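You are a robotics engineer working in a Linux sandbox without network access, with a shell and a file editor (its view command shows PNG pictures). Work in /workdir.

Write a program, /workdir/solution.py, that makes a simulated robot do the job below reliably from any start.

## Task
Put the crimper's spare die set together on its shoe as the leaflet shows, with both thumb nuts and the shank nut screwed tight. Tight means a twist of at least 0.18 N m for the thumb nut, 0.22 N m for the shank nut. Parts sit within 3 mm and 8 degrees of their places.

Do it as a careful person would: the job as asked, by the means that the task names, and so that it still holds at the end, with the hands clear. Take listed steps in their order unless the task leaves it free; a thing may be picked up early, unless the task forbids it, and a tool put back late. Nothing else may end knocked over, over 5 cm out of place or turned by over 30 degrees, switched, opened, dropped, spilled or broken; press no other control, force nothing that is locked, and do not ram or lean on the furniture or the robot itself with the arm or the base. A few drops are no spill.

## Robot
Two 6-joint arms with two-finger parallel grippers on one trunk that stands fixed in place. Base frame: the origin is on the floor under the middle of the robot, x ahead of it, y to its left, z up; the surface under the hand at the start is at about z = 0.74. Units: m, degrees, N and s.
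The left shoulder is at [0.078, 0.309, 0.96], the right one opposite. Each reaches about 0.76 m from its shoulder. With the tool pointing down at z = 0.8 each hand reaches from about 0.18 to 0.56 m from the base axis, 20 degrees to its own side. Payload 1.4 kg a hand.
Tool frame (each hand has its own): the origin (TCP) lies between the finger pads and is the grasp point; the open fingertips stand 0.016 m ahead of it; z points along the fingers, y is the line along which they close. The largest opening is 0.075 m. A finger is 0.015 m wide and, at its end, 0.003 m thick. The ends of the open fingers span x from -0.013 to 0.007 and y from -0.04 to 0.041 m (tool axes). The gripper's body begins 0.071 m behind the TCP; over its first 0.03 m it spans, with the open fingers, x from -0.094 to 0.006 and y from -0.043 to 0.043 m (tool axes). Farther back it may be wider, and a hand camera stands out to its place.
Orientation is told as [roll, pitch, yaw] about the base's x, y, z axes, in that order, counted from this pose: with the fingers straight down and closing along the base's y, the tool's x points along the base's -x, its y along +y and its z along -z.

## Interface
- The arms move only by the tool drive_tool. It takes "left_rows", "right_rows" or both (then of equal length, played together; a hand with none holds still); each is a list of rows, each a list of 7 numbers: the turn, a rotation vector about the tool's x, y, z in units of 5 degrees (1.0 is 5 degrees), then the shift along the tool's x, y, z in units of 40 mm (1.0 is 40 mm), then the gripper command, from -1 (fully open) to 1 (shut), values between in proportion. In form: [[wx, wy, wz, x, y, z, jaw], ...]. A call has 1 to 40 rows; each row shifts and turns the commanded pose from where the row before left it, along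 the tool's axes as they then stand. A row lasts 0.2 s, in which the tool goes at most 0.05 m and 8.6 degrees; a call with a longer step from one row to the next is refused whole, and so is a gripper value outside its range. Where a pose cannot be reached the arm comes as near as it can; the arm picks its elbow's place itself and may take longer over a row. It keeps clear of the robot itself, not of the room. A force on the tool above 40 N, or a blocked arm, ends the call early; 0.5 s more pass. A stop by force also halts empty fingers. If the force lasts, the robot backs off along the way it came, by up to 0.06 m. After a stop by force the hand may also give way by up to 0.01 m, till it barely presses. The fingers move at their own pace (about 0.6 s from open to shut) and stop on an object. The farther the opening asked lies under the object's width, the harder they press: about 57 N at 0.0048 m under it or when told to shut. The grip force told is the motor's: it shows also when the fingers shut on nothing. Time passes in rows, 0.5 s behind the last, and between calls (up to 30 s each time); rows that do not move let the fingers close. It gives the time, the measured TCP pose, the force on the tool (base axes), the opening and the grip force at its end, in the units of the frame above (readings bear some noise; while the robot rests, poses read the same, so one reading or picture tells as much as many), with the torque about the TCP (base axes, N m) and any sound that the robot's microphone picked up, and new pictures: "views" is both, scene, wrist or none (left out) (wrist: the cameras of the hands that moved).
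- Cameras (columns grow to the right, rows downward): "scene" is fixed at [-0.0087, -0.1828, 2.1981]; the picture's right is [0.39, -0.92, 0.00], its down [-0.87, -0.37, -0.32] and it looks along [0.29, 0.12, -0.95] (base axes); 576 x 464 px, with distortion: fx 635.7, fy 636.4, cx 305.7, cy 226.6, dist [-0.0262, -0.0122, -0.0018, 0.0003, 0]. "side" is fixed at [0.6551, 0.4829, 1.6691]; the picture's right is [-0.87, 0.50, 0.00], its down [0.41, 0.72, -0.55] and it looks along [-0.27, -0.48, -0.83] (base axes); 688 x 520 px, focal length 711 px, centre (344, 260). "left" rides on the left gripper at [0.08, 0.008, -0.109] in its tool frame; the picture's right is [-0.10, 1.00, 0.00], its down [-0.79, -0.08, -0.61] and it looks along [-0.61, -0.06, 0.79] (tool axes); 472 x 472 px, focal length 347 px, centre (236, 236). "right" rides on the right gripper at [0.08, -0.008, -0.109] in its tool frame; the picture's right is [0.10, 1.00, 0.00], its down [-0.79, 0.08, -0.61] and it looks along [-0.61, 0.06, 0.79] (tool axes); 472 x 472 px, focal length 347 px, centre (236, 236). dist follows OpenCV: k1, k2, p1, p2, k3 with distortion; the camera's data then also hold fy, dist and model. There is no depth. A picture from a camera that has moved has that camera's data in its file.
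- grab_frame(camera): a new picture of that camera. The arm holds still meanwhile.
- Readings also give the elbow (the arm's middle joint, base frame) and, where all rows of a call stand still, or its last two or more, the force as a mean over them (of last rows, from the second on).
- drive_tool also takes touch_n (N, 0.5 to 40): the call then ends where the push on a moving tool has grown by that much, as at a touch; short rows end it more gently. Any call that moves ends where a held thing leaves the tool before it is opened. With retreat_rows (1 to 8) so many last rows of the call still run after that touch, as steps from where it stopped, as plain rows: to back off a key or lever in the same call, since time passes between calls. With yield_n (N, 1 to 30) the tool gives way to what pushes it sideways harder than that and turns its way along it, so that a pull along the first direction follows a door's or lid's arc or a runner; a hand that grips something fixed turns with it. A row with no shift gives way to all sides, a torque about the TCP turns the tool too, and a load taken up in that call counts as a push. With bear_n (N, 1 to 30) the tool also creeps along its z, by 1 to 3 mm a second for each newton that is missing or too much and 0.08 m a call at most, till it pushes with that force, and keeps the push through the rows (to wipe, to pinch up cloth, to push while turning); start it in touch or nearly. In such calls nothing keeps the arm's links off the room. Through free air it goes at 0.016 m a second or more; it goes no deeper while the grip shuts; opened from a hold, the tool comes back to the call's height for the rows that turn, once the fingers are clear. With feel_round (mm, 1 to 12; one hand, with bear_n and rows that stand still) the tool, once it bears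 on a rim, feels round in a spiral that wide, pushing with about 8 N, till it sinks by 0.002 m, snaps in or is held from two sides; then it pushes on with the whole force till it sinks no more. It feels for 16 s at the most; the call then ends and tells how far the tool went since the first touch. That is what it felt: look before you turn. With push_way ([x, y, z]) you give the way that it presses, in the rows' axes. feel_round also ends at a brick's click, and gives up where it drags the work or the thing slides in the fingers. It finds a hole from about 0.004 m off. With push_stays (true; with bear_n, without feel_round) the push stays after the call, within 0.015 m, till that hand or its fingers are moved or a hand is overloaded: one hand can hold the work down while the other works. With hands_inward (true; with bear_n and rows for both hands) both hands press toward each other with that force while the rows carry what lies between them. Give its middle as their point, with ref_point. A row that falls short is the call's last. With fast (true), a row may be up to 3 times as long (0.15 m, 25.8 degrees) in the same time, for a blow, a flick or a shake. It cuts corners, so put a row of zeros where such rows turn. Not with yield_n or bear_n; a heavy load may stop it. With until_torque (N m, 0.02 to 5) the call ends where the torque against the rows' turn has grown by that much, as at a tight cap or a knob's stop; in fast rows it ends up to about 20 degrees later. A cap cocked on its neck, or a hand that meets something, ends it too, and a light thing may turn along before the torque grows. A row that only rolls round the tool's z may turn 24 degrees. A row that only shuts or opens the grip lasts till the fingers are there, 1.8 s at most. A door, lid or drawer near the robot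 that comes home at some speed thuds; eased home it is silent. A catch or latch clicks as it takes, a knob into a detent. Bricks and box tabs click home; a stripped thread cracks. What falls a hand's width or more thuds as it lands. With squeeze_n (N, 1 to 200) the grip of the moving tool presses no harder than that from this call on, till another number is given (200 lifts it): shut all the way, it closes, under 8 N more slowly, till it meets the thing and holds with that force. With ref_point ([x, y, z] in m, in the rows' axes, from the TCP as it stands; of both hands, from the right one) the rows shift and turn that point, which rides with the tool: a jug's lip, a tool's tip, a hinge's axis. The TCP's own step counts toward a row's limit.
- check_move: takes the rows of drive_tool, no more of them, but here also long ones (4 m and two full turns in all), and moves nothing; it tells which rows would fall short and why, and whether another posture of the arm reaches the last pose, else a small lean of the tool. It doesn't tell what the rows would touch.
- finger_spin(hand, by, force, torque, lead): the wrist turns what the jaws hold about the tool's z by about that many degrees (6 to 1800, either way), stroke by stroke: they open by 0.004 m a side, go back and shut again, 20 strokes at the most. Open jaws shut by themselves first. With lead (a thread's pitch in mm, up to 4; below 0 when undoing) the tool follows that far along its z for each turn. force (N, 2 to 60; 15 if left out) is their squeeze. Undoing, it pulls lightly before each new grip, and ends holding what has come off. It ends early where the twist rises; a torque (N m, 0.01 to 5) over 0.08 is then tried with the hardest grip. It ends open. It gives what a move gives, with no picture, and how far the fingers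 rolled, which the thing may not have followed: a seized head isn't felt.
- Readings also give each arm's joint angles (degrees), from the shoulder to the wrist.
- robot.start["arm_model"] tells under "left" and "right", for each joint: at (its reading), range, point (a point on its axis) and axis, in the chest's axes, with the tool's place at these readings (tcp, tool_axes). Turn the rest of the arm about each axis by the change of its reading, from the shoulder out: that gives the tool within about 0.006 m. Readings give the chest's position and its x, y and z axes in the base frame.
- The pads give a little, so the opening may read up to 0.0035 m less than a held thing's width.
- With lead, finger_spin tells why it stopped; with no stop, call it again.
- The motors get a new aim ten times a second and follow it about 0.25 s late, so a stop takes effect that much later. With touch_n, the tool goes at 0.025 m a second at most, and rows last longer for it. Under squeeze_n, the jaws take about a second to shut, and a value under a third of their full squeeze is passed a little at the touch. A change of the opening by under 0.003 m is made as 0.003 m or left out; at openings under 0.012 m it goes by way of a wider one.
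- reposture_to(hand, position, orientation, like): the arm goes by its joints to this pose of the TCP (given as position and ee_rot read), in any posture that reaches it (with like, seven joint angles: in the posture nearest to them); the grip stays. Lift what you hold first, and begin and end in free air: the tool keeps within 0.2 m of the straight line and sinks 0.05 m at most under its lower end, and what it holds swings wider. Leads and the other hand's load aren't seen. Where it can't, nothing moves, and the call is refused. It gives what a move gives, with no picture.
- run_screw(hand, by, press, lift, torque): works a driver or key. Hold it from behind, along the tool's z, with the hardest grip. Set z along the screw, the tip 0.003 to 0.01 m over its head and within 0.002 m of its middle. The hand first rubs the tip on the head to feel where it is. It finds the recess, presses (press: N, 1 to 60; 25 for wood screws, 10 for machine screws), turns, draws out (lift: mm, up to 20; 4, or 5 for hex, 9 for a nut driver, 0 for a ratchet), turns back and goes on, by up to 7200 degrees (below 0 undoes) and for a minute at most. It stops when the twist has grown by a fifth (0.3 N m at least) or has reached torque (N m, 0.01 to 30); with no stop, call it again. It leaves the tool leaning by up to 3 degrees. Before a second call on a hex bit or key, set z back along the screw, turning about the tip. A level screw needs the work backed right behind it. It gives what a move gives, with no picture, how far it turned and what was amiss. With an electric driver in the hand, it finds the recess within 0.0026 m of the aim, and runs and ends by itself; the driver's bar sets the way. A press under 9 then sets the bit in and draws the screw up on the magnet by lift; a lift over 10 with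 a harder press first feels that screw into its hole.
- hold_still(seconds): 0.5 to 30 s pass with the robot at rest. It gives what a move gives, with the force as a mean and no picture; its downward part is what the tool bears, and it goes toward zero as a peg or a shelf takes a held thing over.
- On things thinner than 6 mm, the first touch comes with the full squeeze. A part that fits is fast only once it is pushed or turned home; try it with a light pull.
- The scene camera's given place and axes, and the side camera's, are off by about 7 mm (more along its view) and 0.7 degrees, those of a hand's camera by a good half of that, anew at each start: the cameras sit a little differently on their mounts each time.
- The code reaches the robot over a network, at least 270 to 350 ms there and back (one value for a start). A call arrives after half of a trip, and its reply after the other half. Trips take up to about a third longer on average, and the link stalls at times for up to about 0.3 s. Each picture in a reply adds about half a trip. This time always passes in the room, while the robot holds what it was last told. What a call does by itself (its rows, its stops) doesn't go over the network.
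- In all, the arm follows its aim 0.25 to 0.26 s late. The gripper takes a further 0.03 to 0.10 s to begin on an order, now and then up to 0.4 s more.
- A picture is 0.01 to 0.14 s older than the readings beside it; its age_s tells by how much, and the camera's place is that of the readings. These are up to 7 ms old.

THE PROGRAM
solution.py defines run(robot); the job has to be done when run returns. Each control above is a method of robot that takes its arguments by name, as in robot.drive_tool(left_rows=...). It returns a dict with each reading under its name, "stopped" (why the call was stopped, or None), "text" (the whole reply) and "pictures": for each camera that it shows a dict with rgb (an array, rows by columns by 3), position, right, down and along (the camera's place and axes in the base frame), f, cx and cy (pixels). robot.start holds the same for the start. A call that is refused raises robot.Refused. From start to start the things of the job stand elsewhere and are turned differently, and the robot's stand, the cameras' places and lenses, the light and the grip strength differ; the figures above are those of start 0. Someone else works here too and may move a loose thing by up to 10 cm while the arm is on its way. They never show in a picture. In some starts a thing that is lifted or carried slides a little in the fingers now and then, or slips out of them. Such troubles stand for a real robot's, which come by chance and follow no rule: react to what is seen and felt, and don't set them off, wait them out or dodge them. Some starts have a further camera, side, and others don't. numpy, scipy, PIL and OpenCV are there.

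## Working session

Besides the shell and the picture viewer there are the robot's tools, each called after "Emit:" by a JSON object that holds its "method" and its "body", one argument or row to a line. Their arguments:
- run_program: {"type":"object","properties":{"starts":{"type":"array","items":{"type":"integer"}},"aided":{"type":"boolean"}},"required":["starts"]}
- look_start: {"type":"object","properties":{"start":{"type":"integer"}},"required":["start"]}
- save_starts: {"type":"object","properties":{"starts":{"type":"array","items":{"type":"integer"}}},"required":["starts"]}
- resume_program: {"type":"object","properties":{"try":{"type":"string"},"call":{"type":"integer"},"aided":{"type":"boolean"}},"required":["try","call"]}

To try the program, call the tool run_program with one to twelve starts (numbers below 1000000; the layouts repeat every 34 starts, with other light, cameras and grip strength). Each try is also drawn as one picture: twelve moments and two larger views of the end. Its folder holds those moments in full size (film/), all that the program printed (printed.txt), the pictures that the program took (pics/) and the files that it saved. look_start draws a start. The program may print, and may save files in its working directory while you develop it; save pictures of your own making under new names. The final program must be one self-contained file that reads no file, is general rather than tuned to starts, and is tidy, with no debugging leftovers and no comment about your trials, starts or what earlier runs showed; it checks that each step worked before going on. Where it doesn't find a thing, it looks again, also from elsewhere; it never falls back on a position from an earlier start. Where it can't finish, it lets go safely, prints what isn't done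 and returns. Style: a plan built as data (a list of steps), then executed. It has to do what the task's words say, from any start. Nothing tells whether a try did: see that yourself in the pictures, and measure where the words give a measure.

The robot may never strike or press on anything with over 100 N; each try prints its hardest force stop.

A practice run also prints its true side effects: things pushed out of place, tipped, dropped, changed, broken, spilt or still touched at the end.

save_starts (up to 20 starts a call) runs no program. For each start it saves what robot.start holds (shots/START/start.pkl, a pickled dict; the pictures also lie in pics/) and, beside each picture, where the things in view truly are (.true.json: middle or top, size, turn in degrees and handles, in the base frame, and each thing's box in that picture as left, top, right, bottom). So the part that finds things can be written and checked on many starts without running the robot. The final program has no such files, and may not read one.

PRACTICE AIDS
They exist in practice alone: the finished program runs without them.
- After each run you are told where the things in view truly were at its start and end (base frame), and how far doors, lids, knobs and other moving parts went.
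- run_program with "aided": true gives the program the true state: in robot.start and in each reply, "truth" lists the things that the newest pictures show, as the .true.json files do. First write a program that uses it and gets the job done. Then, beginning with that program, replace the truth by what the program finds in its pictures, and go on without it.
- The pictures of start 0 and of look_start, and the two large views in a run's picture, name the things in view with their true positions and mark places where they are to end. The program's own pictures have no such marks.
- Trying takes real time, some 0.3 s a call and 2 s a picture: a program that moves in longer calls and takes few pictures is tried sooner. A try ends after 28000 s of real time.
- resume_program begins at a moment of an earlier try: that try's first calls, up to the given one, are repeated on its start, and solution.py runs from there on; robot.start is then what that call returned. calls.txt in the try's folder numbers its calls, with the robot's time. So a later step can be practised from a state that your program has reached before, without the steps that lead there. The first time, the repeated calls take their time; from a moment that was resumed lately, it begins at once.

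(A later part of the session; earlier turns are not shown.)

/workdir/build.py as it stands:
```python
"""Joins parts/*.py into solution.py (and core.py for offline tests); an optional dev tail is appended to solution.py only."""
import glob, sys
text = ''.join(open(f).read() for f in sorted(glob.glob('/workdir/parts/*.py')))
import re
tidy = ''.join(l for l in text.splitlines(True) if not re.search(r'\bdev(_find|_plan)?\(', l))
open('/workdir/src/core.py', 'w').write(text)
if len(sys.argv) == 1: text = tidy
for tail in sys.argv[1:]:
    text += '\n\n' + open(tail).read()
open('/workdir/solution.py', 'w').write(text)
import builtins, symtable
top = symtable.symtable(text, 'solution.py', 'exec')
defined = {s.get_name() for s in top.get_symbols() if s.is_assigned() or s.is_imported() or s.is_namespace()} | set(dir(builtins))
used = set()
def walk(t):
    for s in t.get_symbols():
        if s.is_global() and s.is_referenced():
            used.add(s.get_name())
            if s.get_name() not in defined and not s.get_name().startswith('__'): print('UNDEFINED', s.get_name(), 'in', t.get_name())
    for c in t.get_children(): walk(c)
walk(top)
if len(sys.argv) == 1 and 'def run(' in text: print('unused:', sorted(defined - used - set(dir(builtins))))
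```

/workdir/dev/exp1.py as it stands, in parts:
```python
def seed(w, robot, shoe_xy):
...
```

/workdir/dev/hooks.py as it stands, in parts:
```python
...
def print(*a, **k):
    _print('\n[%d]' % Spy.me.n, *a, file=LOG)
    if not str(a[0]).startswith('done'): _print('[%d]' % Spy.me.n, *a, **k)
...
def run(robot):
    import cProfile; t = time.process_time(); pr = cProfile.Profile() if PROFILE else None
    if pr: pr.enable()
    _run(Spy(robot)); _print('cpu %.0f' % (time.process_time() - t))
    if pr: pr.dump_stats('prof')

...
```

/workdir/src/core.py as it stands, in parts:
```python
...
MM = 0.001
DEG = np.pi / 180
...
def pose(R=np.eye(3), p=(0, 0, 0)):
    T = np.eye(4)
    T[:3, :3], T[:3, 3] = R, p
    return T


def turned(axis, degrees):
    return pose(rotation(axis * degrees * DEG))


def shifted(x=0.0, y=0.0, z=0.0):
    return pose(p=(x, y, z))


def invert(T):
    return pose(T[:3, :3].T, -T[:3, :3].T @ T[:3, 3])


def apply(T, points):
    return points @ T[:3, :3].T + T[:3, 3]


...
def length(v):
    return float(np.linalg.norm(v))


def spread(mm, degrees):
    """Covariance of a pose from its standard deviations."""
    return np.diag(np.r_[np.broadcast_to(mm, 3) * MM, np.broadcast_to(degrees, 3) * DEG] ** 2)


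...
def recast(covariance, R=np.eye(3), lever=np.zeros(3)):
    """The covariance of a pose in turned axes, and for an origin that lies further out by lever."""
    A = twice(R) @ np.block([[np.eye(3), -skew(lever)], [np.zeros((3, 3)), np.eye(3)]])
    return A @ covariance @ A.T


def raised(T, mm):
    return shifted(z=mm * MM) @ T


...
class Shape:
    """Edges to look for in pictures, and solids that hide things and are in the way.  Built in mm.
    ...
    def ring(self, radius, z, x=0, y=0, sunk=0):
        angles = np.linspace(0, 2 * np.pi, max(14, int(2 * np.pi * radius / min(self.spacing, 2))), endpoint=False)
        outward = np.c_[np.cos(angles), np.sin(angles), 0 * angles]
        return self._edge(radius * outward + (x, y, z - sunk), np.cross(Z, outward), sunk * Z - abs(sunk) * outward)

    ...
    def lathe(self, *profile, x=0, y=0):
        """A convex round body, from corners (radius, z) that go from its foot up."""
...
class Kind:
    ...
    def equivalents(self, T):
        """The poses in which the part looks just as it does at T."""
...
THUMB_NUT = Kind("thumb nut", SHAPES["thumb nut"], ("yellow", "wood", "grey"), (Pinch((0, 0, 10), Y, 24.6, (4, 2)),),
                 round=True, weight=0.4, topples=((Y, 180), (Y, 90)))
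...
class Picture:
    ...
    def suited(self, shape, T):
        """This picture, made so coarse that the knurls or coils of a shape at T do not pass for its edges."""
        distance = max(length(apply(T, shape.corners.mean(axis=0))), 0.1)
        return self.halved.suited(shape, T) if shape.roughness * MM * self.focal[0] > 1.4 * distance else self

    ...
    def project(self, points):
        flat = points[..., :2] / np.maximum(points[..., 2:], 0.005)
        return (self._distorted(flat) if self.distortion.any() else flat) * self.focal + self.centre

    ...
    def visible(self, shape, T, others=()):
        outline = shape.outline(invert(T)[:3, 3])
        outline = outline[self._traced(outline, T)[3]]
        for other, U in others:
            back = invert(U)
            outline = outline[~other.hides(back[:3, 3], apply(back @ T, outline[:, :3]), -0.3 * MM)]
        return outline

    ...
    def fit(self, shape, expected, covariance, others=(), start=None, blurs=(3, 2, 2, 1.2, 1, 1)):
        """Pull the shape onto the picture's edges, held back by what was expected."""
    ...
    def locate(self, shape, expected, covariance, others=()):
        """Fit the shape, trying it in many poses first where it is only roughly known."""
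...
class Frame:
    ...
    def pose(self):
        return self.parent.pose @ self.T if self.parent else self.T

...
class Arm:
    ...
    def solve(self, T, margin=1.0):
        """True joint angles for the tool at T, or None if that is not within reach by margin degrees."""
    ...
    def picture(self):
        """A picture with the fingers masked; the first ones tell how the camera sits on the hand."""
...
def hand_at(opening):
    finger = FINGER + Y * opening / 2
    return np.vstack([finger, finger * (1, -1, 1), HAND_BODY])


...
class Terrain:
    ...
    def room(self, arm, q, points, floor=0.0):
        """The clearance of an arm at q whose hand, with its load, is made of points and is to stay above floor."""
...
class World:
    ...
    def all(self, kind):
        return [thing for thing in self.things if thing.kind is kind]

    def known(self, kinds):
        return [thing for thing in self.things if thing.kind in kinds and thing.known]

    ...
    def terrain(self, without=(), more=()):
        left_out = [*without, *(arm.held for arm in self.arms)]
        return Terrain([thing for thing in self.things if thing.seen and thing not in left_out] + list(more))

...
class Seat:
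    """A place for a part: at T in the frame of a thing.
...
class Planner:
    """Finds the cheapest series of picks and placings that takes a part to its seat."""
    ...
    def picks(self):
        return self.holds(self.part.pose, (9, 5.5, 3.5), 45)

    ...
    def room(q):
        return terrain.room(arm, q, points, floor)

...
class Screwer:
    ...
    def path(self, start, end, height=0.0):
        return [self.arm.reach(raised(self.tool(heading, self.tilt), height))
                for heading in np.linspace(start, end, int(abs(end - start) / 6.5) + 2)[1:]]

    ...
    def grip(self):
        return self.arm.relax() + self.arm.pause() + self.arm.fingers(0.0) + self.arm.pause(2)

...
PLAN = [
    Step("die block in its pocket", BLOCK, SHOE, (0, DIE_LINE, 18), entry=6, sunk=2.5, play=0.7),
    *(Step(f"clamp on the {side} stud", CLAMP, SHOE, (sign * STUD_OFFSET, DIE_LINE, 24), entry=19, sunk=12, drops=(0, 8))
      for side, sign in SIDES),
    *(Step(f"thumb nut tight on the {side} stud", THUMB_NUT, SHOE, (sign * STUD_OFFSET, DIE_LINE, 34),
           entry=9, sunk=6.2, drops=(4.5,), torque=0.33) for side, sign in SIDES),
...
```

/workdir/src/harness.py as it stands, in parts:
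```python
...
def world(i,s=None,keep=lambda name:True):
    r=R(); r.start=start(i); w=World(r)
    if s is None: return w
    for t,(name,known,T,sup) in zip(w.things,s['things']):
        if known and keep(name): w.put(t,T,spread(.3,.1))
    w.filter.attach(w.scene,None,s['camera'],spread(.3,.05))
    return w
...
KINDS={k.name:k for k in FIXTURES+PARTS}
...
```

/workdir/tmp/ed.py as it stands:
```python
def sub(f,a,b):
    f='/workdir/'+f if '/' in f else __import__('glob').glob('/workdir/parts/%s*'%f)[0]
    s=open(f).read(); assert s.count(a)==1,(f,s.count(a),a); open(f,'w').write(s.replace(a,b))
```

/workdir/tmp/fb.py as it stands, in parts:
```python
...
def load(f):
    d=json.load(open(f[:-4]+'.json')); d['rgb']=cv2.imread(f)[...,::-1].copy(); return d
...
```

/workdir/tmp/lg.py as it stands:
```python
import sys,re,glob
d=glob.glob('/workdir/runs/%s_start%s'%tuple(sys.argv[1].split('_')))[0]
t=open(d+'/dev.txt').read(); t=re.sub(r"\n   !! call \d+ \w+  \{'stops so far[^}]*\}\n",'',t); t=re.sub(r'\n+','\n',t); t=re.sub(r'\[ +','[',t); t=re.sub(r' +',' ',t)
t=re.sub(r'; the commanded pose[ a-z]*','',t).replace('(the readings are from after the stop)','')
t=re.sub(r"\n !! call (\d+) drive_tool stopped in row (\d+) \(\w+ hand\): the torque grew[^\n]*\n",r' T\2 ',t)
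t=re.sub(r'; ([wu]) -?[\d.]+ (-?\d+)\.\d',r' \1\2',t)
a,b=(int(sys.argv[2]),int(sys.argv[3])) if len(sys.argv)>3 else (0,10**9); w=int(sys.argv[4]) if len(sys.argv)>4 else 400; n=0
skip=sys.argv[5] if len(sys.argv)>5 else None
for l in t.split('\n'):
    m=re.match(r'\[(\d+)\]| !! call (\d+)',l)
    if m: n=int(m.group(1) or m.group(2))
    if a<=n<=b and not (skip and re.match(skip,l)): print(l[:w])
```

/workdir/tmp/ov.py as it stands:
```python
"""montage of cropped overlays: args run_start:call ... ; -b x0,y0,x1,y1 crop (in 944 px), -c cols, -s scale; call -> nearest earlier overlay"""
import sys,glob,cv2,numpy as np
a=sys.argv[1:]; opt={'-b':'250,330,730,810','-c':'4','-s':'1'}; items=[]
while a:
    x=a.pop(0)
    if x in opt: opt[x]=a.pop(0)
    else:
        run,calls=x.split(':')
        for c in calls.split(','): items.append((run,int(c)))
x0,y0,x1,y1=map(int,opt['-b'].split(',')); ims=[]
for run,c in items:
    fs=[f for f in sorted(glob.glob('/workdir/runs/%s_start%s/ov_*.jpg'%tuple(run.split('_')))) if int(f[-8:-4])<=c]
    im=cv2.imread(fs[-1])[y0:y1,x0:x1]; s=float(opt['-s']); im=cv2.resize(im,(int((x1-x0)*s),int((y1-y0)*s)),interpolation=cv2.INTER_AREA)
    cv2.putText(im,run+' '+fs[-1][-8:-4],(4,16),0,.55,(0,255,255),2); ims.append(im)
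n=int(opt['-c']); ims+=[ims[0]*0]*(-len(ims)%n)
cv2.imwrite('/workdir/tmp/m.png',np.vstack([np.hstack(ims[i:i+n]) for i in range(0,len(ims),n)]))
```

View /workdir/tmp/m.png

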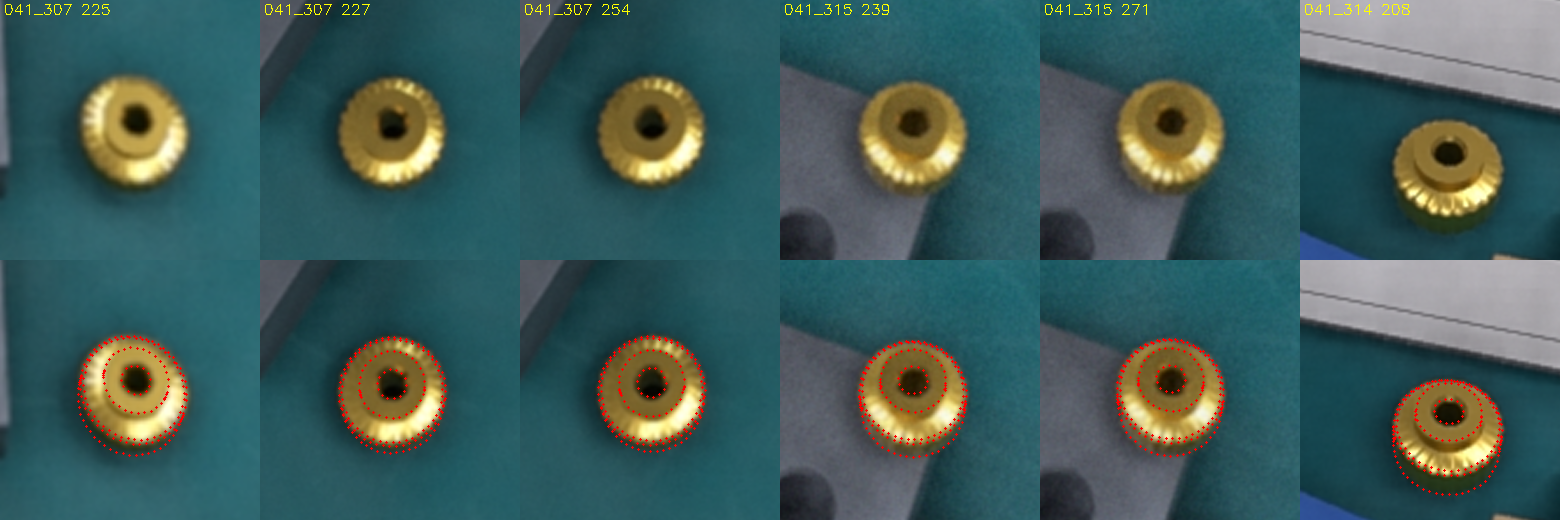

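```bash
cd /workdir && cat > tmp/tn.py <<'E'
import os; os.environ['OMP_NUM_THREADS']=os.environ['OPENBLAS_NUM_THREADS']='1'
import sys; sys.path.insert(0,'/workdir/src')
from harness import *
import collections, random
cv2.setNumThreads(1)
if not os.path.exists('tmp/tn.pkl'):
    C=[c for c in pickle.load(open('tmp/cases.pkl','rb')) if c['name']=='thumb nut']
    random.seed(0); G=collections.defaultdict(list)
    for c in C:
        if c['held'] and c['sup']: G['held'].append(c)
        elif c['seated'] and c['sup']: G['seated'].append(c)
        elif c['tilt']<10 and c['sup']: G['up'].append(c)
        elif c['tilt']>170 and c['dist']<.3 and (c['sup'] or c['run']=='041_307' or c['n']<300): G['down'].append(c)
        elif 80<c['tilt']<100 and c['sup'] and (c['run']=='041_313' or c['n']<235): G['edge'].append(c)
    out=[]; SS={}
    for k,v in G.items():
        for c in random.sample(v,min(len(v),36)):
            if c['run'] not in SS: SS[c['run']]=runs.load(c['run'])
            s=SS[c['run']][c['n']]; back=invert(s['camera']); T=s['things'][c['i']][2]
            if c['run']=='040_229' and k=='edge': T=T@shifted(*2*THUMB_NUT.middle)@turned(Y,180)
            others=[(n,back@U) for j,(n,kn,U,su) in enumerate(s['things']) if kn and j!=c['i'] and length(apply(U,KINDS[n].middle)-c['mid'])<.15]
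            out.append((k,c,{x:s[x] for x in('file','side','width','mount')},back@T,others,back))
    pickle.dump(out,open('tmp/tn.pkl','wb'))
D=pickle.load(open('tmp/tn.pkl','rb')); PICS=[runs.picture(d[2]) for d in D]
def ev(shape,show=False):
    g=collections.defaultdict(list); dz=collections.defaultdict(list)
    for (k,c,s,T,others,back),p in zip(D,PICS):
        cov=recast(spread((1.5,1.5,.7),(1,1,0) if k!='edge' else (2,2,3)),back[:3,:3])
        m=p.suited(shape,T).fit(shape,T,cov,[(KINDS[n].shape,U) for n,U in others])
        if m.count: g[k].append(m.support); dz[k].append((invert(back)@m.T)[:3,3]-(invert(back)@T)[:3,3])
    if show: print({k:np.round(np.percentile(v,(10,50)),2).tolist() for k,v in sorted(g.items())},{k:round(np.median(np.array(v)[:,2])/MM,2) for k,v in sorted(dz.items())},flush=True)
    return np.mean([np.mean(v) for v in g.values()])
def mk(rh,hh,R,zs,zt,rt,r0,r1,rough=0):
    return Shape(1.5,roughness=rough).lathe((rh,0),(rh,hh)).lathe((rh,hh),(R,zs),(R,zt),(rt,14)).ring(r0,0).ring(r1,14)
if __name__=='__main__':
    print(collections.Counter(d[0] for d in D)); t=time.time()
    ev(THUMB_NUT.shape,True); print(time.time()-t)
    x=np.array([7.8,3,12.4,6,13.3,11.8,3.3,3.3]); best=ev(mk(*x),True)
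    ev(mk(*x,rough=1),True)
    for step in (.6,.3,.15):
        for rep in range(2):
            for i in range(8):
                for sg in (1,-1):
                    y=x.copy(); y[i]+=sg*step
                    if y[4]>13.9 or y[5]>=y[2] or y[1]>=y[3]: continue
                    v=ev(mk(*y))
                    if v>best: best,x=v,y; break
        print(np.round(x,2),best); ev(mk(*x),True)
    ev(mk(*x,rough=1),True)
E
timeout 560 python tmp/tn.py
```

```text
Counter({'up': 36, 'held': 36, 'seated': 36, 'down': 36, 'edge': 12})
{'down': [0.5, 0.58], 'edge': [0.23, 0.55], 'held': [0.64, 0.71], 'seated': [0.65, 0.7], 'up': [0.63, 0.72]} {'down': np.float64(-0.07), 'edge': np.float64(-0.01), 'held': np.float64(-0.02), 'seated': np.float64(-0.06), 'up': np.float64(-0.09)}
2.7063095569610596
{'down': [0.51, 0.63], 'edge': [0.26, 0.49], 'held': [0.6, 0.7], 'seated': [0.61, 0.67], 'up': [0.61, 0.69]} {'down': np.float64(0.03), 'edge': np.float64(0.0), 'held': np.float64(0.24), 'seated': np.float64(0.01), 'up': np.float64(0.07)}
{'down': [0.6, 0.65], 'edge': [0.3, 0.54], 'held': [0.65, 0.73], 'seated': [0.62, 0.69], 'up': [0.64, 0.76]} {'down': np.float64(-0.0), 'edge': np.float64(-0.05), 'held': np.float64(0.06), 'seated': np.float64(-0.05), 'up': np.float64(-0.03)}
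[ 7.8  4.2 12.4  5.4 13.3 11.8  3.3  3.3] 0.6557660811553242
{'down': [0.57, 0.66], 'edge': [0.29, 0.56], 'held': [0.66, 0.75], 'seated': [0.63, 0.71], 'up': [0.65, 0.73]} {'down': np.float64(-0.05), 'edge': np.float64(-0.01), 'held': np.float64(0.07), 'seated': np.float64(-0.01), 'up': np.float64(-0.0)}
[ 7.8  4.2 12.4  5.4 13.3 11.8  3.6  3. ] 0.6578327522581205
{'down': [0.58, 0.66], 'edge': [0.29, 0.56], 'held': [0.68, 0.72], 'seated': [0.63, 0.71], 'up': [0.66, 0.73]} {'down': np.float64(-0.05), 'edge': np.float64(0.0), 'held': np.float64(0.12), 'seated': np.float64(-0.01), 'up': np.float64(0.01)}
[ 8.1   4.05 12.25  5.55 13.45 11.8   3.6   3.15] 0.6728635722152662
{'down': [0.6, 0.7], 'edge': [0.29, 0.59], 'held': [0.64, 0.71], 'seated': [0.63, 0.71], 'up': [0.67, 0.74]} {'down': np.float64(-0.04), 'edge': np.float64(-0.04), 'held': np.float64(0.17), 'seated': np.float64(0.03), 'up': np.float64(0.1)}
{'down': [0.64, 0.72], 'edge': [0.33, 0.61], 'held': [0.68, 0.75], 'seated': [0.63, 0.74], 'up': [0.69, 0.79]} {'down': np.float64(-0.05), 'edge': np.float64(-0.07), 'held': np.float64(0.02), 'seated': np.float64(-0.03), 'up': np.float64(-0.01)}
```

```bash
cd /workdir && cat > tmp/tn2.py <<'E'
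import sys; sys.path.insert(0,'/workdir/tmp')
from tn import *
new=mk(8,4,12.3,5.5,13.4,11.8,3.6,3.2); ev(new,True)
tiles=[];N=200
for (k,c,s,T,others,back),p in zip(D,PICS):
    if k!='edge': continue
    col=[]
    mid=apply(T,THUMB_NUT.middle); u,v=p.project(mid); r=0.025*p.focal[0]/mid[2]; kk=N/2/r
    M=np.array([[-kk,0,N/2+kk*u],[0,-kk,N/2+kk*v]]); im=cv2.warpAffine(p.rgb,M,(N,N),flags=cv2.INTER_CUBIC); col.append(im.copy())
    for U in (T,T@shifted(*2*THUMB_NUT.middle)@turned(Y,180)):
        cov=recast(recast(spread((4,4,1),(2,2,8)),back[:3,:3]),lever=-U[:3,:3]@THUMB_NUT.middle)
        m=p.locate(new,U,cov,[(KINDS[n].shape,V) for n,V in others]); ov=im.copy()
        for x,y in p.project(apply(m.T,p.visible(new,m.T)[:,:3]))@M[:,:2].T+M[:,2]: cv2.circle(ov,(int(round(x)),int(round(y))),1,(255,0,0),-1)
        cv2.putText(ov,'%s %d %.2f'%(c['run'],c['n'],m.support),(3,14),0,.5,(255,255,0),1); col.append(ov)
    tiles.append(np.vstack(col))
cv2.imwrite('tmp/m.png',np.hstack(tiles[:9])[...,::-1])
E
python tmp/tn2.py
```

```text
{'down': [0.61, 0.7], 'edge': [0.29, 0.59], 'held': [0.66, 0.73], 'seated': [0.63, 0.71], 'up': [0.67, 0.74]} {'down': np.float64(-0.05), 'edge': np.float64(0.02), 'held': np.float64(0.15), 'seated': np.float64(0.01), 'up': np.float64(0.08)}
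```

View /workdir/tmp/m.png

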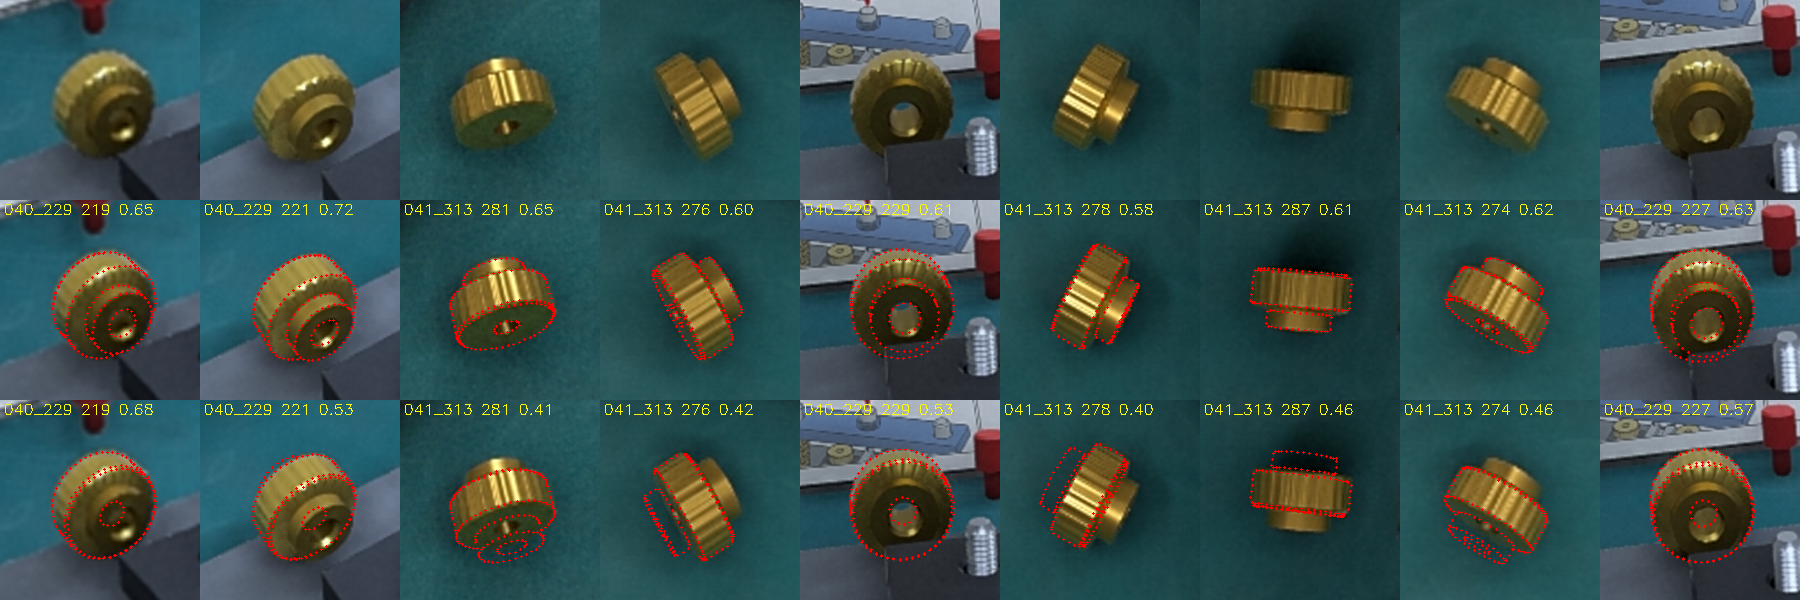

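```bash
cd /workdir && cat > tmp/tn3.py <<'E'
import sys; sys.path.insert(0,'/workdir/tmp')
from tn import *
for top in ([(12.3,13.4),(11.8,14)],[(12.3,14)],[(12.3,13.7)],[(12.2,13.8)]):
    print(top); ev(Shape(1.5).lathe((8,0),(8,4)).lathe((8,4),(top[0][0],5.5),*top).ring(3.6,0).ring(3.2,top[-1][1]),True)
E
python tmp/tn3.py; cat tmp/ed.py; for s in 306 310 312 314; do echo == $s; grep -a -n "no way\|Stopped" runs/041_start$s/dev.txt | head -3 | cut -c1-200; done
```

```text
[(12.3, 13.4), (11.8, 14)]
{'down': [0.61, 0.7], 'edge': [0.29, 0.59], 'held': [0.66, 0.73], 'seated': [0.63, 0.71], 'up': [0.67, 0.74]} {'down': np.float64(-0.05), 'edge': np.float64(0.02), 'held': np.float64(0.15), 'seated': np.float64(0.01), 'up': np.float64(0.08)}
[(12.3, 14)]
{'down': [0.6, 0.68], 'edge': [0.3, 0.58], 'held': [0.59, 0.67], 'seated': [0.6, 0.69], 'up': [0.63, 0.73]} {'down': np.float64(-0.08), 'edge': np.float64(-0.08), 'held': np.float64(-0.05), 'seated': np.float64(-0.16), 'up': np.float64(-0.18)}
[(12.3, 13.7)]
{'down': [0.6, 0.69], 'edge': [0.3, 0.6], 'held': [0.61, 0.69], 'seated': [0.64, 0.71], 'up': [0.65, 0.73]} {'down': np.float64(-0.07), 'edge': np.float64(-0.01), 'held': np.float64(0.03), 'seated': np.float64(-0.07), 'up': np.float64(-0.06)}
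[(12.2, 13.8)]
{'down': [0.61, 0.69], 'edge': [0.29, 0.59], 'held': [0.57, 0.65], 'seated': [0.63, 0.72], 'up': [0.68, 0.72]} {'down': np.float64(-0.03), 'edge': np.float64(-0.02), 'held': np.float64(0.13), 'seated': np.float64(-0.06), 'up': np.float64(-0.06)}
def sub(f,a,b):
    f='/workdir/'+f if '/' in f else __import__('glob').glob('/workdir/parts/%s*'%f)[0]
    s=open(f).read(); assert s.count(a)==1,(f,s.count(a),a); open(f,'w').write(s.replace(a,b))
== 306
70:[288] stop pin in the front hole: no way to take the stop pin to its place
73:[294] stop pin in the front hole: no way to take the stop pin to its place
76:[300] stop pin in the front hole: no way to take the stop pin to its place
== 310
102:[466] spring over the left pillar: no way to take the spring to its place
105:[476] spring over the left pillar: no way to take the spring to its place
108:[486] spring over the left pillar: no way to take the spring to its place
== 312
94:[469] pillar in the right hole: no way to take the pillar to its place
97:[475] pillar in the right hole: no way to take the pillar to its place
100:[481] pillar in the right hole: no way to take the pillar to its place
== 314
52:[210] thumb nut tight on the right stud: no way to take the thumb nut to its place
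55:[218] thumb nut tight on the right stud: no way to take the thumb nut to its place
58:[226] thumb nut tight on the right stud: no way to take the thumb nut to its place
```

```bash
cd /workdir && python tmp/ov.py 041_306:288 041_310:466 041_312:469 041_314:210 -c 2 -s 0.9
```

```text
(no output)
```

View /workdir/tmp/m.png

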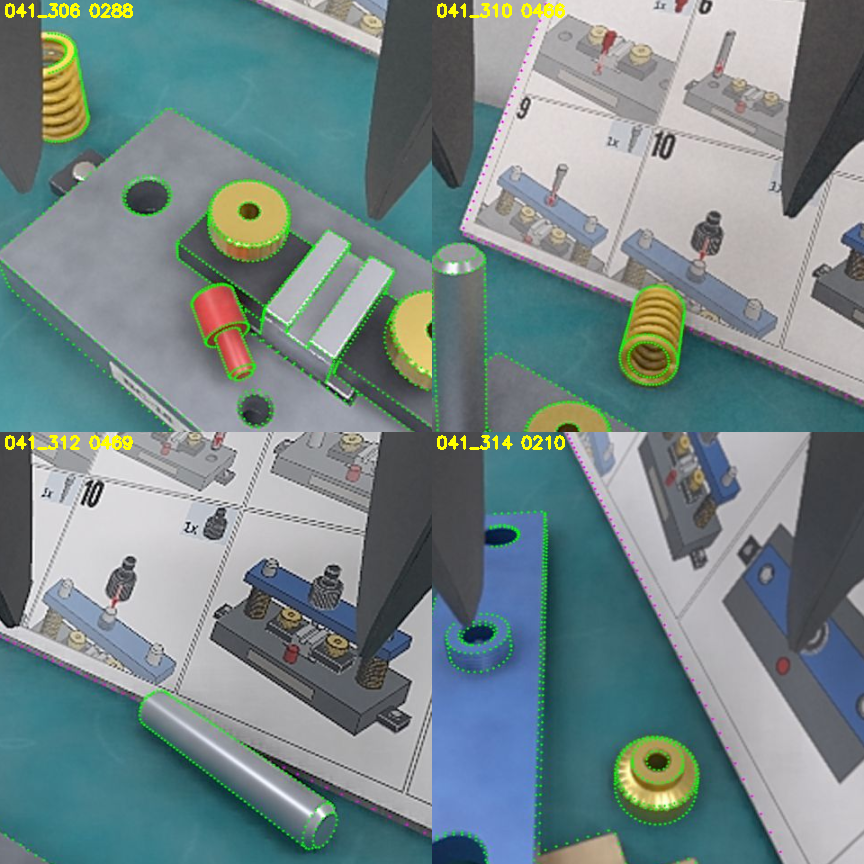

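```bash
cd /workdir && python - <<'E'
import sys; sys.path.insert(0,'tmp')
from ed import sub
sub('20','''    "thumb nut": Shape(1.5).lathe((7.5, 0), (7.5, 5)).lathe((11.8, 4.8), (12.5, 5.5), (12.5, 13.3), (11.8, 14))
                           .ring(3.3, 0).ring(3.3, 14),''','''    "thumb nut": Shape(1.5).lathe((8, 0), (8, 4)).lathe((8, 4), (12.3, 5.5), (12.3, 13.4), (11.8, 14))
                           .ring(3.6, 0).ring(3.2, 14),''')
E
python build.py dev/hooks.py
cat > tmp/blk.py <<'E'
import os; os.environ['OMP_NUM_THREADS']=os.environ['OPENBLAS_NUM_THREADS']='1'
import sys; sys.path.insert(0,'/workdir/src')
from harness import *
import collections
def load(run,n,name):
    S=runs.load(run); s=S[max(k for k in S if k<=n)]; w=world(int(run.split('_')[1]),s)
    for t,seated in zip(w.things,s['seated']): t.seat=seated or None
    for a,(terms,reading) in zip(w.arms,s.get('joints',[])): a.joints.terms=terms.copy(); a.joints.reading=reading.copy()
    kind=KINDS[name]; parts=[t for t in w.known([kind]) if not t.seat]
    part=min(parts,key=lambda t:t.pose[2,2] if not kind.reversible else abs(t.pose[2,2]))
    step=[st for st in PLAN if st.part is kind][len([t for t in w.all(kind) if t.seat])]
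    return w,part,Seat(w.all(step.on)[0], step.T, step.entry, step.sunk, step.drops, step.play)
CASES=[('041_306',288,'stop pin'),('041_310',466,'spring'),('041_312',469,'pillar'),('041_314',210,'thumb nut'),('040_234',895,'shank nut'),('041_307',225,'thumb nut')]
if __name__=='__main__':
  for c in CASES:
    w,part,seat=load(*c); P=Planner(w,part); t=time.time(); picks=P.picks()
    print(c,np.round(part.middle,3),np.round(part.pose[:3,2],2),'grips',len(part.kind.grips),'picks',len(picks),'%.0fs'%(time.time()-t))
    n=collections.Counter()
    for U,g in itertools.product(part.kind.equivalents(part.pose),part.kind.grips):
        tool=U@g.T; tilt=np.arctan2(-tool[2,0],-tool[2,2])/DEG
        if not(-45<tilt<72 and abs(tool[2,1])<.6): continue
        for a in w.arms:
            q=a.solve(tool,3); n['noreach' if q is None else 'norise' if a.solve(raised(tool,45),3) is None else 'room%d'%P.terrain.room(a,q,hand_at((g.pinch.width+7)*MM))]+=1
    print('   ',dict(n))
    if picks: print('    tilts',sorted({(h.arm.side,round(np.arctan2(-(part.pose@h.turn@h.grip.T)[2,0],-(part.pose@h.turn@h.grip.T)[2,2])/DEG),round(h.cost,1)) for h in picks.values()})[:30])
E
timeout 500 python tmp/blk.py
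```

```text
('041_306', 288, 'stop pin') [ 0.42  -0.058  0.771] [0.52 0.85 0.  ] grips 288 picks 0 0s
    {'room0': 176, 'noreach': 184, 'norise': 16}
('041_310', 466, 'spring') [0.646 0.032 0.753] [ 0.91  0.42 -0.02] grips 288 picks 0 0s
    {'noreach': 680, 'room0': 70, 'norise': 2}
('041_312', 469, 'pillar') [0.666 0.047 0.748] [-0.25 -0.97  0.  ] grips 259 picks 0 0s
    {'noreach': 750, 'room0': 2}
('041_314', 210, 'thumb nut') [ 0.555 -0.244  0.746] [ 0. -0. -1.] grips 288 picks 0 2s
    {'noreach': 3526, 'room0': 954, 'norise': 32}
('040_234', 895, 'shank nut') [ 0.544 -0.143  0.756] [ 0.91 -0.02 -0.41] grips 724 picks 9 0s
    {'noreach': 801, 'room0': 68, 'room3': 5, 'room2': 4, 'norise': 2}
    tilts [('left', 51, np.float64(9.4)), ('left', 51, np.float64(11.6)), ('left', 56, np.float64(4.8)), ('right', 36, np.float64(4.6)), ('right', 41, np.float64(4.8)), ('right', 46, np.float64(3.8)), ('right', 51, np.float64(3.6)), ('right', 51, np.float64(4.7)), ('right', 56, np.float64(3.3))]
('041_307', 225, 'thumb nut') [0.359 0.161 0.747] [ 0.  0. -1.] grips 288 picks 0 3s
    {'noreach': 2797, 'room0': 1664, 'norise': 51}
```

```bash
cd /workdir && python tmp/lg.py 041_309 420 900 260 'weak|extra' | head -70
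```

```text
[428] FORGOT punch plate; over [2.5 -4.7 34.9 -0.9 -1.5 0.2]; in 0 33.2; in 0 32.7; in 2 33.1; in 3.5 33.0; 
[441] pillar in the right hole: the pillar does not go in
in 0 19.9; in 0 8.8; in 0 2.0; in 0 1.6; in 0 1.5; 
[454] FOUND punch plate 0.80/0.82 at [0.527, -0.117, 0.769] tilt 6 
[454] FOUND rest 0.80/0.80 at [0.625, -0.227, 0.747] tilt 0 
[454] extra clamp 0.66/0.79 at [0.497, -0.152, 0.78] tilt 67 
[456] FOUND pillar 0.80/0.80 at [0.356, 0.0, 0.787] tilt 0 (at); sits 188.0 -3.3 0.0; 
[458] t=1129 PICK pillar right direct tilt 30 cost 0.5 opening 34.0; 
[470] place direct cost 1.9 drop 0 width 15.0 slid [-0.3 -0.1 -0.9 0.1 0.2 0.1]; 
[472] t=1163 DROP pillar [0.54 -0.04 0.84] width 0.0; 
[472] pillar in the right hole: the right arm stopped: the held thing was let fall
[479] FOUND pillar 0.78/0.82 at [0.58, -0.106, 0.75] tilt 93 sits 118.9 3.2 88.6; 
[481] t=1194 PICK pillar right via tilt 35 cost 7.0 opening 34.0; 
[498] place via cost 3.3 drop 0 width 14.8 slid [0.4 -0.1 -1.6 -0. 0.1 -0.1]; over [1.3 -0.9 3.7 0.2 -0.2 -0. ]; in 0 0.3; sits 308.1 4.2 90.8; 
[514] t=1284 PICK pillar right direct tilt 55 cost 3.2 opening 34.0; 
[530] place direct cost 2.8 drop 0 width 14.8 slid [3.5 0.1 -1.8 0.1 1. -0.1]; over [-0. 0.1 21. -0.1 -0.1 0. ]; in 0 9.3; in 0 -0.9; sits 0.1 -0.0 0.4; 
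[543] done: pillar in the right hole
sits 259.1 -23.4 1.0; 
[546] t=1380 PICK spring left direct tilt -14 cost 0.2 opening 44.0; 
[558] place direct cost 1.2 drop 0 width 24.8 slid [-1. 0.1 -0.3 -0.1 -0.4 -0. ]; 
[560] t=1410 DROP spring [0.54 0.11 0.89] width 0.0; 
[560] spring over the left pillar: the left arm stopped: the held thing was let fall
[574] FOUND spring 0.78/0.78 at [0.536, 0.107, 0.787] tilt 0 (at); sits 0.7 0.4 0.2; 
[574] done: spring over the left pillar
sits 430.2 -22.8 1.1; 
[576] t=1451 PICK spring left direct tilt 41 cost 0.9 opening 44.0; 
[588] place direct cost 2.8 drop 0 width 24.8 slid [0.2 0. -0.8 -0.1 0.6 0. ]; over [-0.1 0.2 78.8 0.1 0.2 0.1]; in 0 67.2; in 0 56.4; in 0 46.4; in 0 35.9; in 0 26.6; in 0 18.0; in 0 16.9; in 2 16.8; in 3.5 16.7; sits 0.2 6.6 1.4; sits 1.3 14.5 1.5; sits 1.3 
[614] t=1530 PICK spring left direct tilt 44 cost 1.4 opening 44.0; 
[627] place direct cost 2.8 drop 0 width 25.6 slid [-1.2 0.1 -0.8 -0.2 -0.2 0.1]; over [0.3 -0.4 76.3 0.1 -0.4 -0.1]; in 0 62.3; in 0 50.8; in 0 40.4; in 0 31.0; in 0 21.9; in 0 16.5; in 0 16.2; in 2 16.6; in 3.5 16.6; sits 0.3 8.3 2.5; sits 0.7 13.9 4.1; sits
[654] t=1620 PICK spring left direct tilt 41 cost 1.8 opening 44.0; 
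[667] place direct cost 3.5 drop 0 width 25.6 slid [-0.1 1.5 -5.5 -1.9 4. 2.4]; 
[676] t=1667 DROP spring [0.54 -0.04 0.86] width 0.0; 
[676] spring over the right pillar: the left arm stopped: the held thing was let fall
[693] FOUND spring 0.64/0.64 at [0.54, -0.046, 0.786] tilt 0 (at); sits 1.6 -0.2 0.1; 
[693] done: spring over the right pillar
sits 148.8 -50.0 9.2; 
[695] t=1722 PICK punch plate left direct tilt 44 cost 5.6 opening 58.0; 
[710] place direct cost 2.6 drop 0 width 39.6 slid [2.6 -0.1 -0.2 -0.7 -0.8 -0.9]; over [-0.5 0.6 32.5 0.5 0.1 0.2]; in 0 22.6; in 0 16.4; in 0 10.4; in 0 4.4; in 0 -0.5; sits 2.1 -9.2 8.1; sits 1.1 -8.9 8.2; sits 1.0 -8.8 8.1; 
[734] t=1822 PICK punch plate left direct tilt 37 cost 1.3 opening 58.0; 
[749] place direct cost 2.2 drop 0 width 39.8 slid [0. -0.2 -1.2 0.9 0.3 -0.5]; 
 !! call 750 drive_tool {'heard': 'thud'}
over [0.1 0.7 31. 0.3 -0.2 0.1]; in 0 19.9; in 0 10.0; in 0 -0.0; 
[763] FORGOT punch plate; 
[767] extra clamp 0.63/0.75 at [0.538, -0.108, 0.765] tilt 57 
[767] extra clamp 0.62/0.75 at [0.538, -0.111, 0.765] tilt 57 
[767] extra clamp 0.53/0.60 at [0.538, -0.119, 0.758] tilt 71 
[769] extra clamp 0.55/0.69 at [0.54, -0.118, 0.753] tilt 61 
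[769] extra clamp 0.61/0.77 at [0.54, -0.105, 0.761] tilt 62 
[775] extra spring 0.58/0.68 at [0.607, -0.004, 0.753] tilt 83 
[779] extra shank nut 0.54/0.64 at [0.498, 0.063, 0.776] tilt 74 
[785] extra clamp 0.74/0.84 at [0.537, -0.116, 0.769] tilt 83 
[787] extra spring 0.55/0.61 at [0.605, -0.001, 0.752] tilt 86 
[787] extra clamp 0.65/0.77 at [0.538, -0.116, 0.769] tilt 87 
[787] extra spring 0.51/0.55 at [0.602, -0.018, 0.765] tilt 85 
[793] extra pillar 0.71/0.87 at [0.575, -0.101, 0.748] tilt 94 
[796] extra spring 0.58/0.63 at [0.607, -0.006, 0.753] tilt 82 
[803] extra clamp 0.49/0.69 at [0.527, -0.092, 0.774] tilt 63 
[803] extra clamp 0.59/0.78 at [0.536, -0.109, 0.755] tilt 63 
[806] weak punch plate 0.58/0.61 at [0.622, -0.039, 0.765] tilt 20 
[806] FOUND punch plate 0.61/0.63 at [0.632, -0.035, 0.762] tilt 20 sits 111.6 -56.7 30.1; 
[809] FORGOT punch plate; 
[809] punch plate on the pillars: the punch plate is not where it was
[817] extra spring 0.56/0.70 at [0.605, -0.007, 0.753] tilt 84 
[817] extra clamp 0.72/0.84 at [0.542, -0.119, 0.756] tilt 58 
[817] extra clamp 0.68/0.80 at [0.541, -0.116, 0.759] tilt 57 
[817] extra clamp 0.67/0.81 at [0.542, -0.112, 0.757] tilt 58 
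[819] extra clamp 0.53/0.60 at [0.536, -0.12, 0.761] tilt 74 
[819] extra clamp 0.62/0.77 at [0.54, -0.115, 0.759] tilt 62 
[819] extra clamp 0.61/0.77 at [0.54, -0.107, 0.761] tilt 62 
[832] extra spring 0.56/0.67 at [0.607, -0.005, 0.753] tilt 84 
```

```bash
cd /workdir && python tmp/lg.py 041_309 330 430 300 'weak|extra' | head -30; python tmp/ov.py 041_309:428,454,543,612,693,730 -c 3 -s 0.62
```

```text
[333] done: stop pin in the front hole
sits 117.2 4.0 0.3; 
[336] t=892 PICK pillar left direct tilt 25 cost 0.3 opening 34.0; 
[349] place direct cost 0.5 drop 0 width 15.0 slid [1.1 0.1 0.2 -0. 0.4 0.1]; over [-0.4 0.6 21.8 -0. -0.2 -0.3]; in 0 13.1; in 0 3.5; in 0 -1.1; sits 0.2 -0.1 0.5; 
[363] done: pillar in the left hole
sits 347.6 4.0 0.1; 
[366] t=938 PICK pillar left direct tilt 35 cost 0.6 opening 34.0; 
[378] place direct cost 1.2 drop 0 width 15.2 slid [-0.2 0.6 0.1 -0.4 -0.1 0.2]; over [2.8 -5.1 37.4 -0.7 -1.8 0.6]; in 0 36.9; in 2 26.1; in 2 20.5; in 2 20.1; in 3.5 20.1; over [1.7 -2.4 34.4 -0.7 -0.9 0.1]; in 0 34.4; in 2 32.2; in 2 32.0; in 3.5 32.3; over [2.8 -1.8 32.2 -0.4 -1.1 0.2]; in 0 31.
[428] FORGOT punch plate; over [2.5 -4.7 34.9 -0.9 -1.5 0.2]; in 0 33.2; in 0 32.7; in 2 33.1; in 3.5 33.0; 
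```

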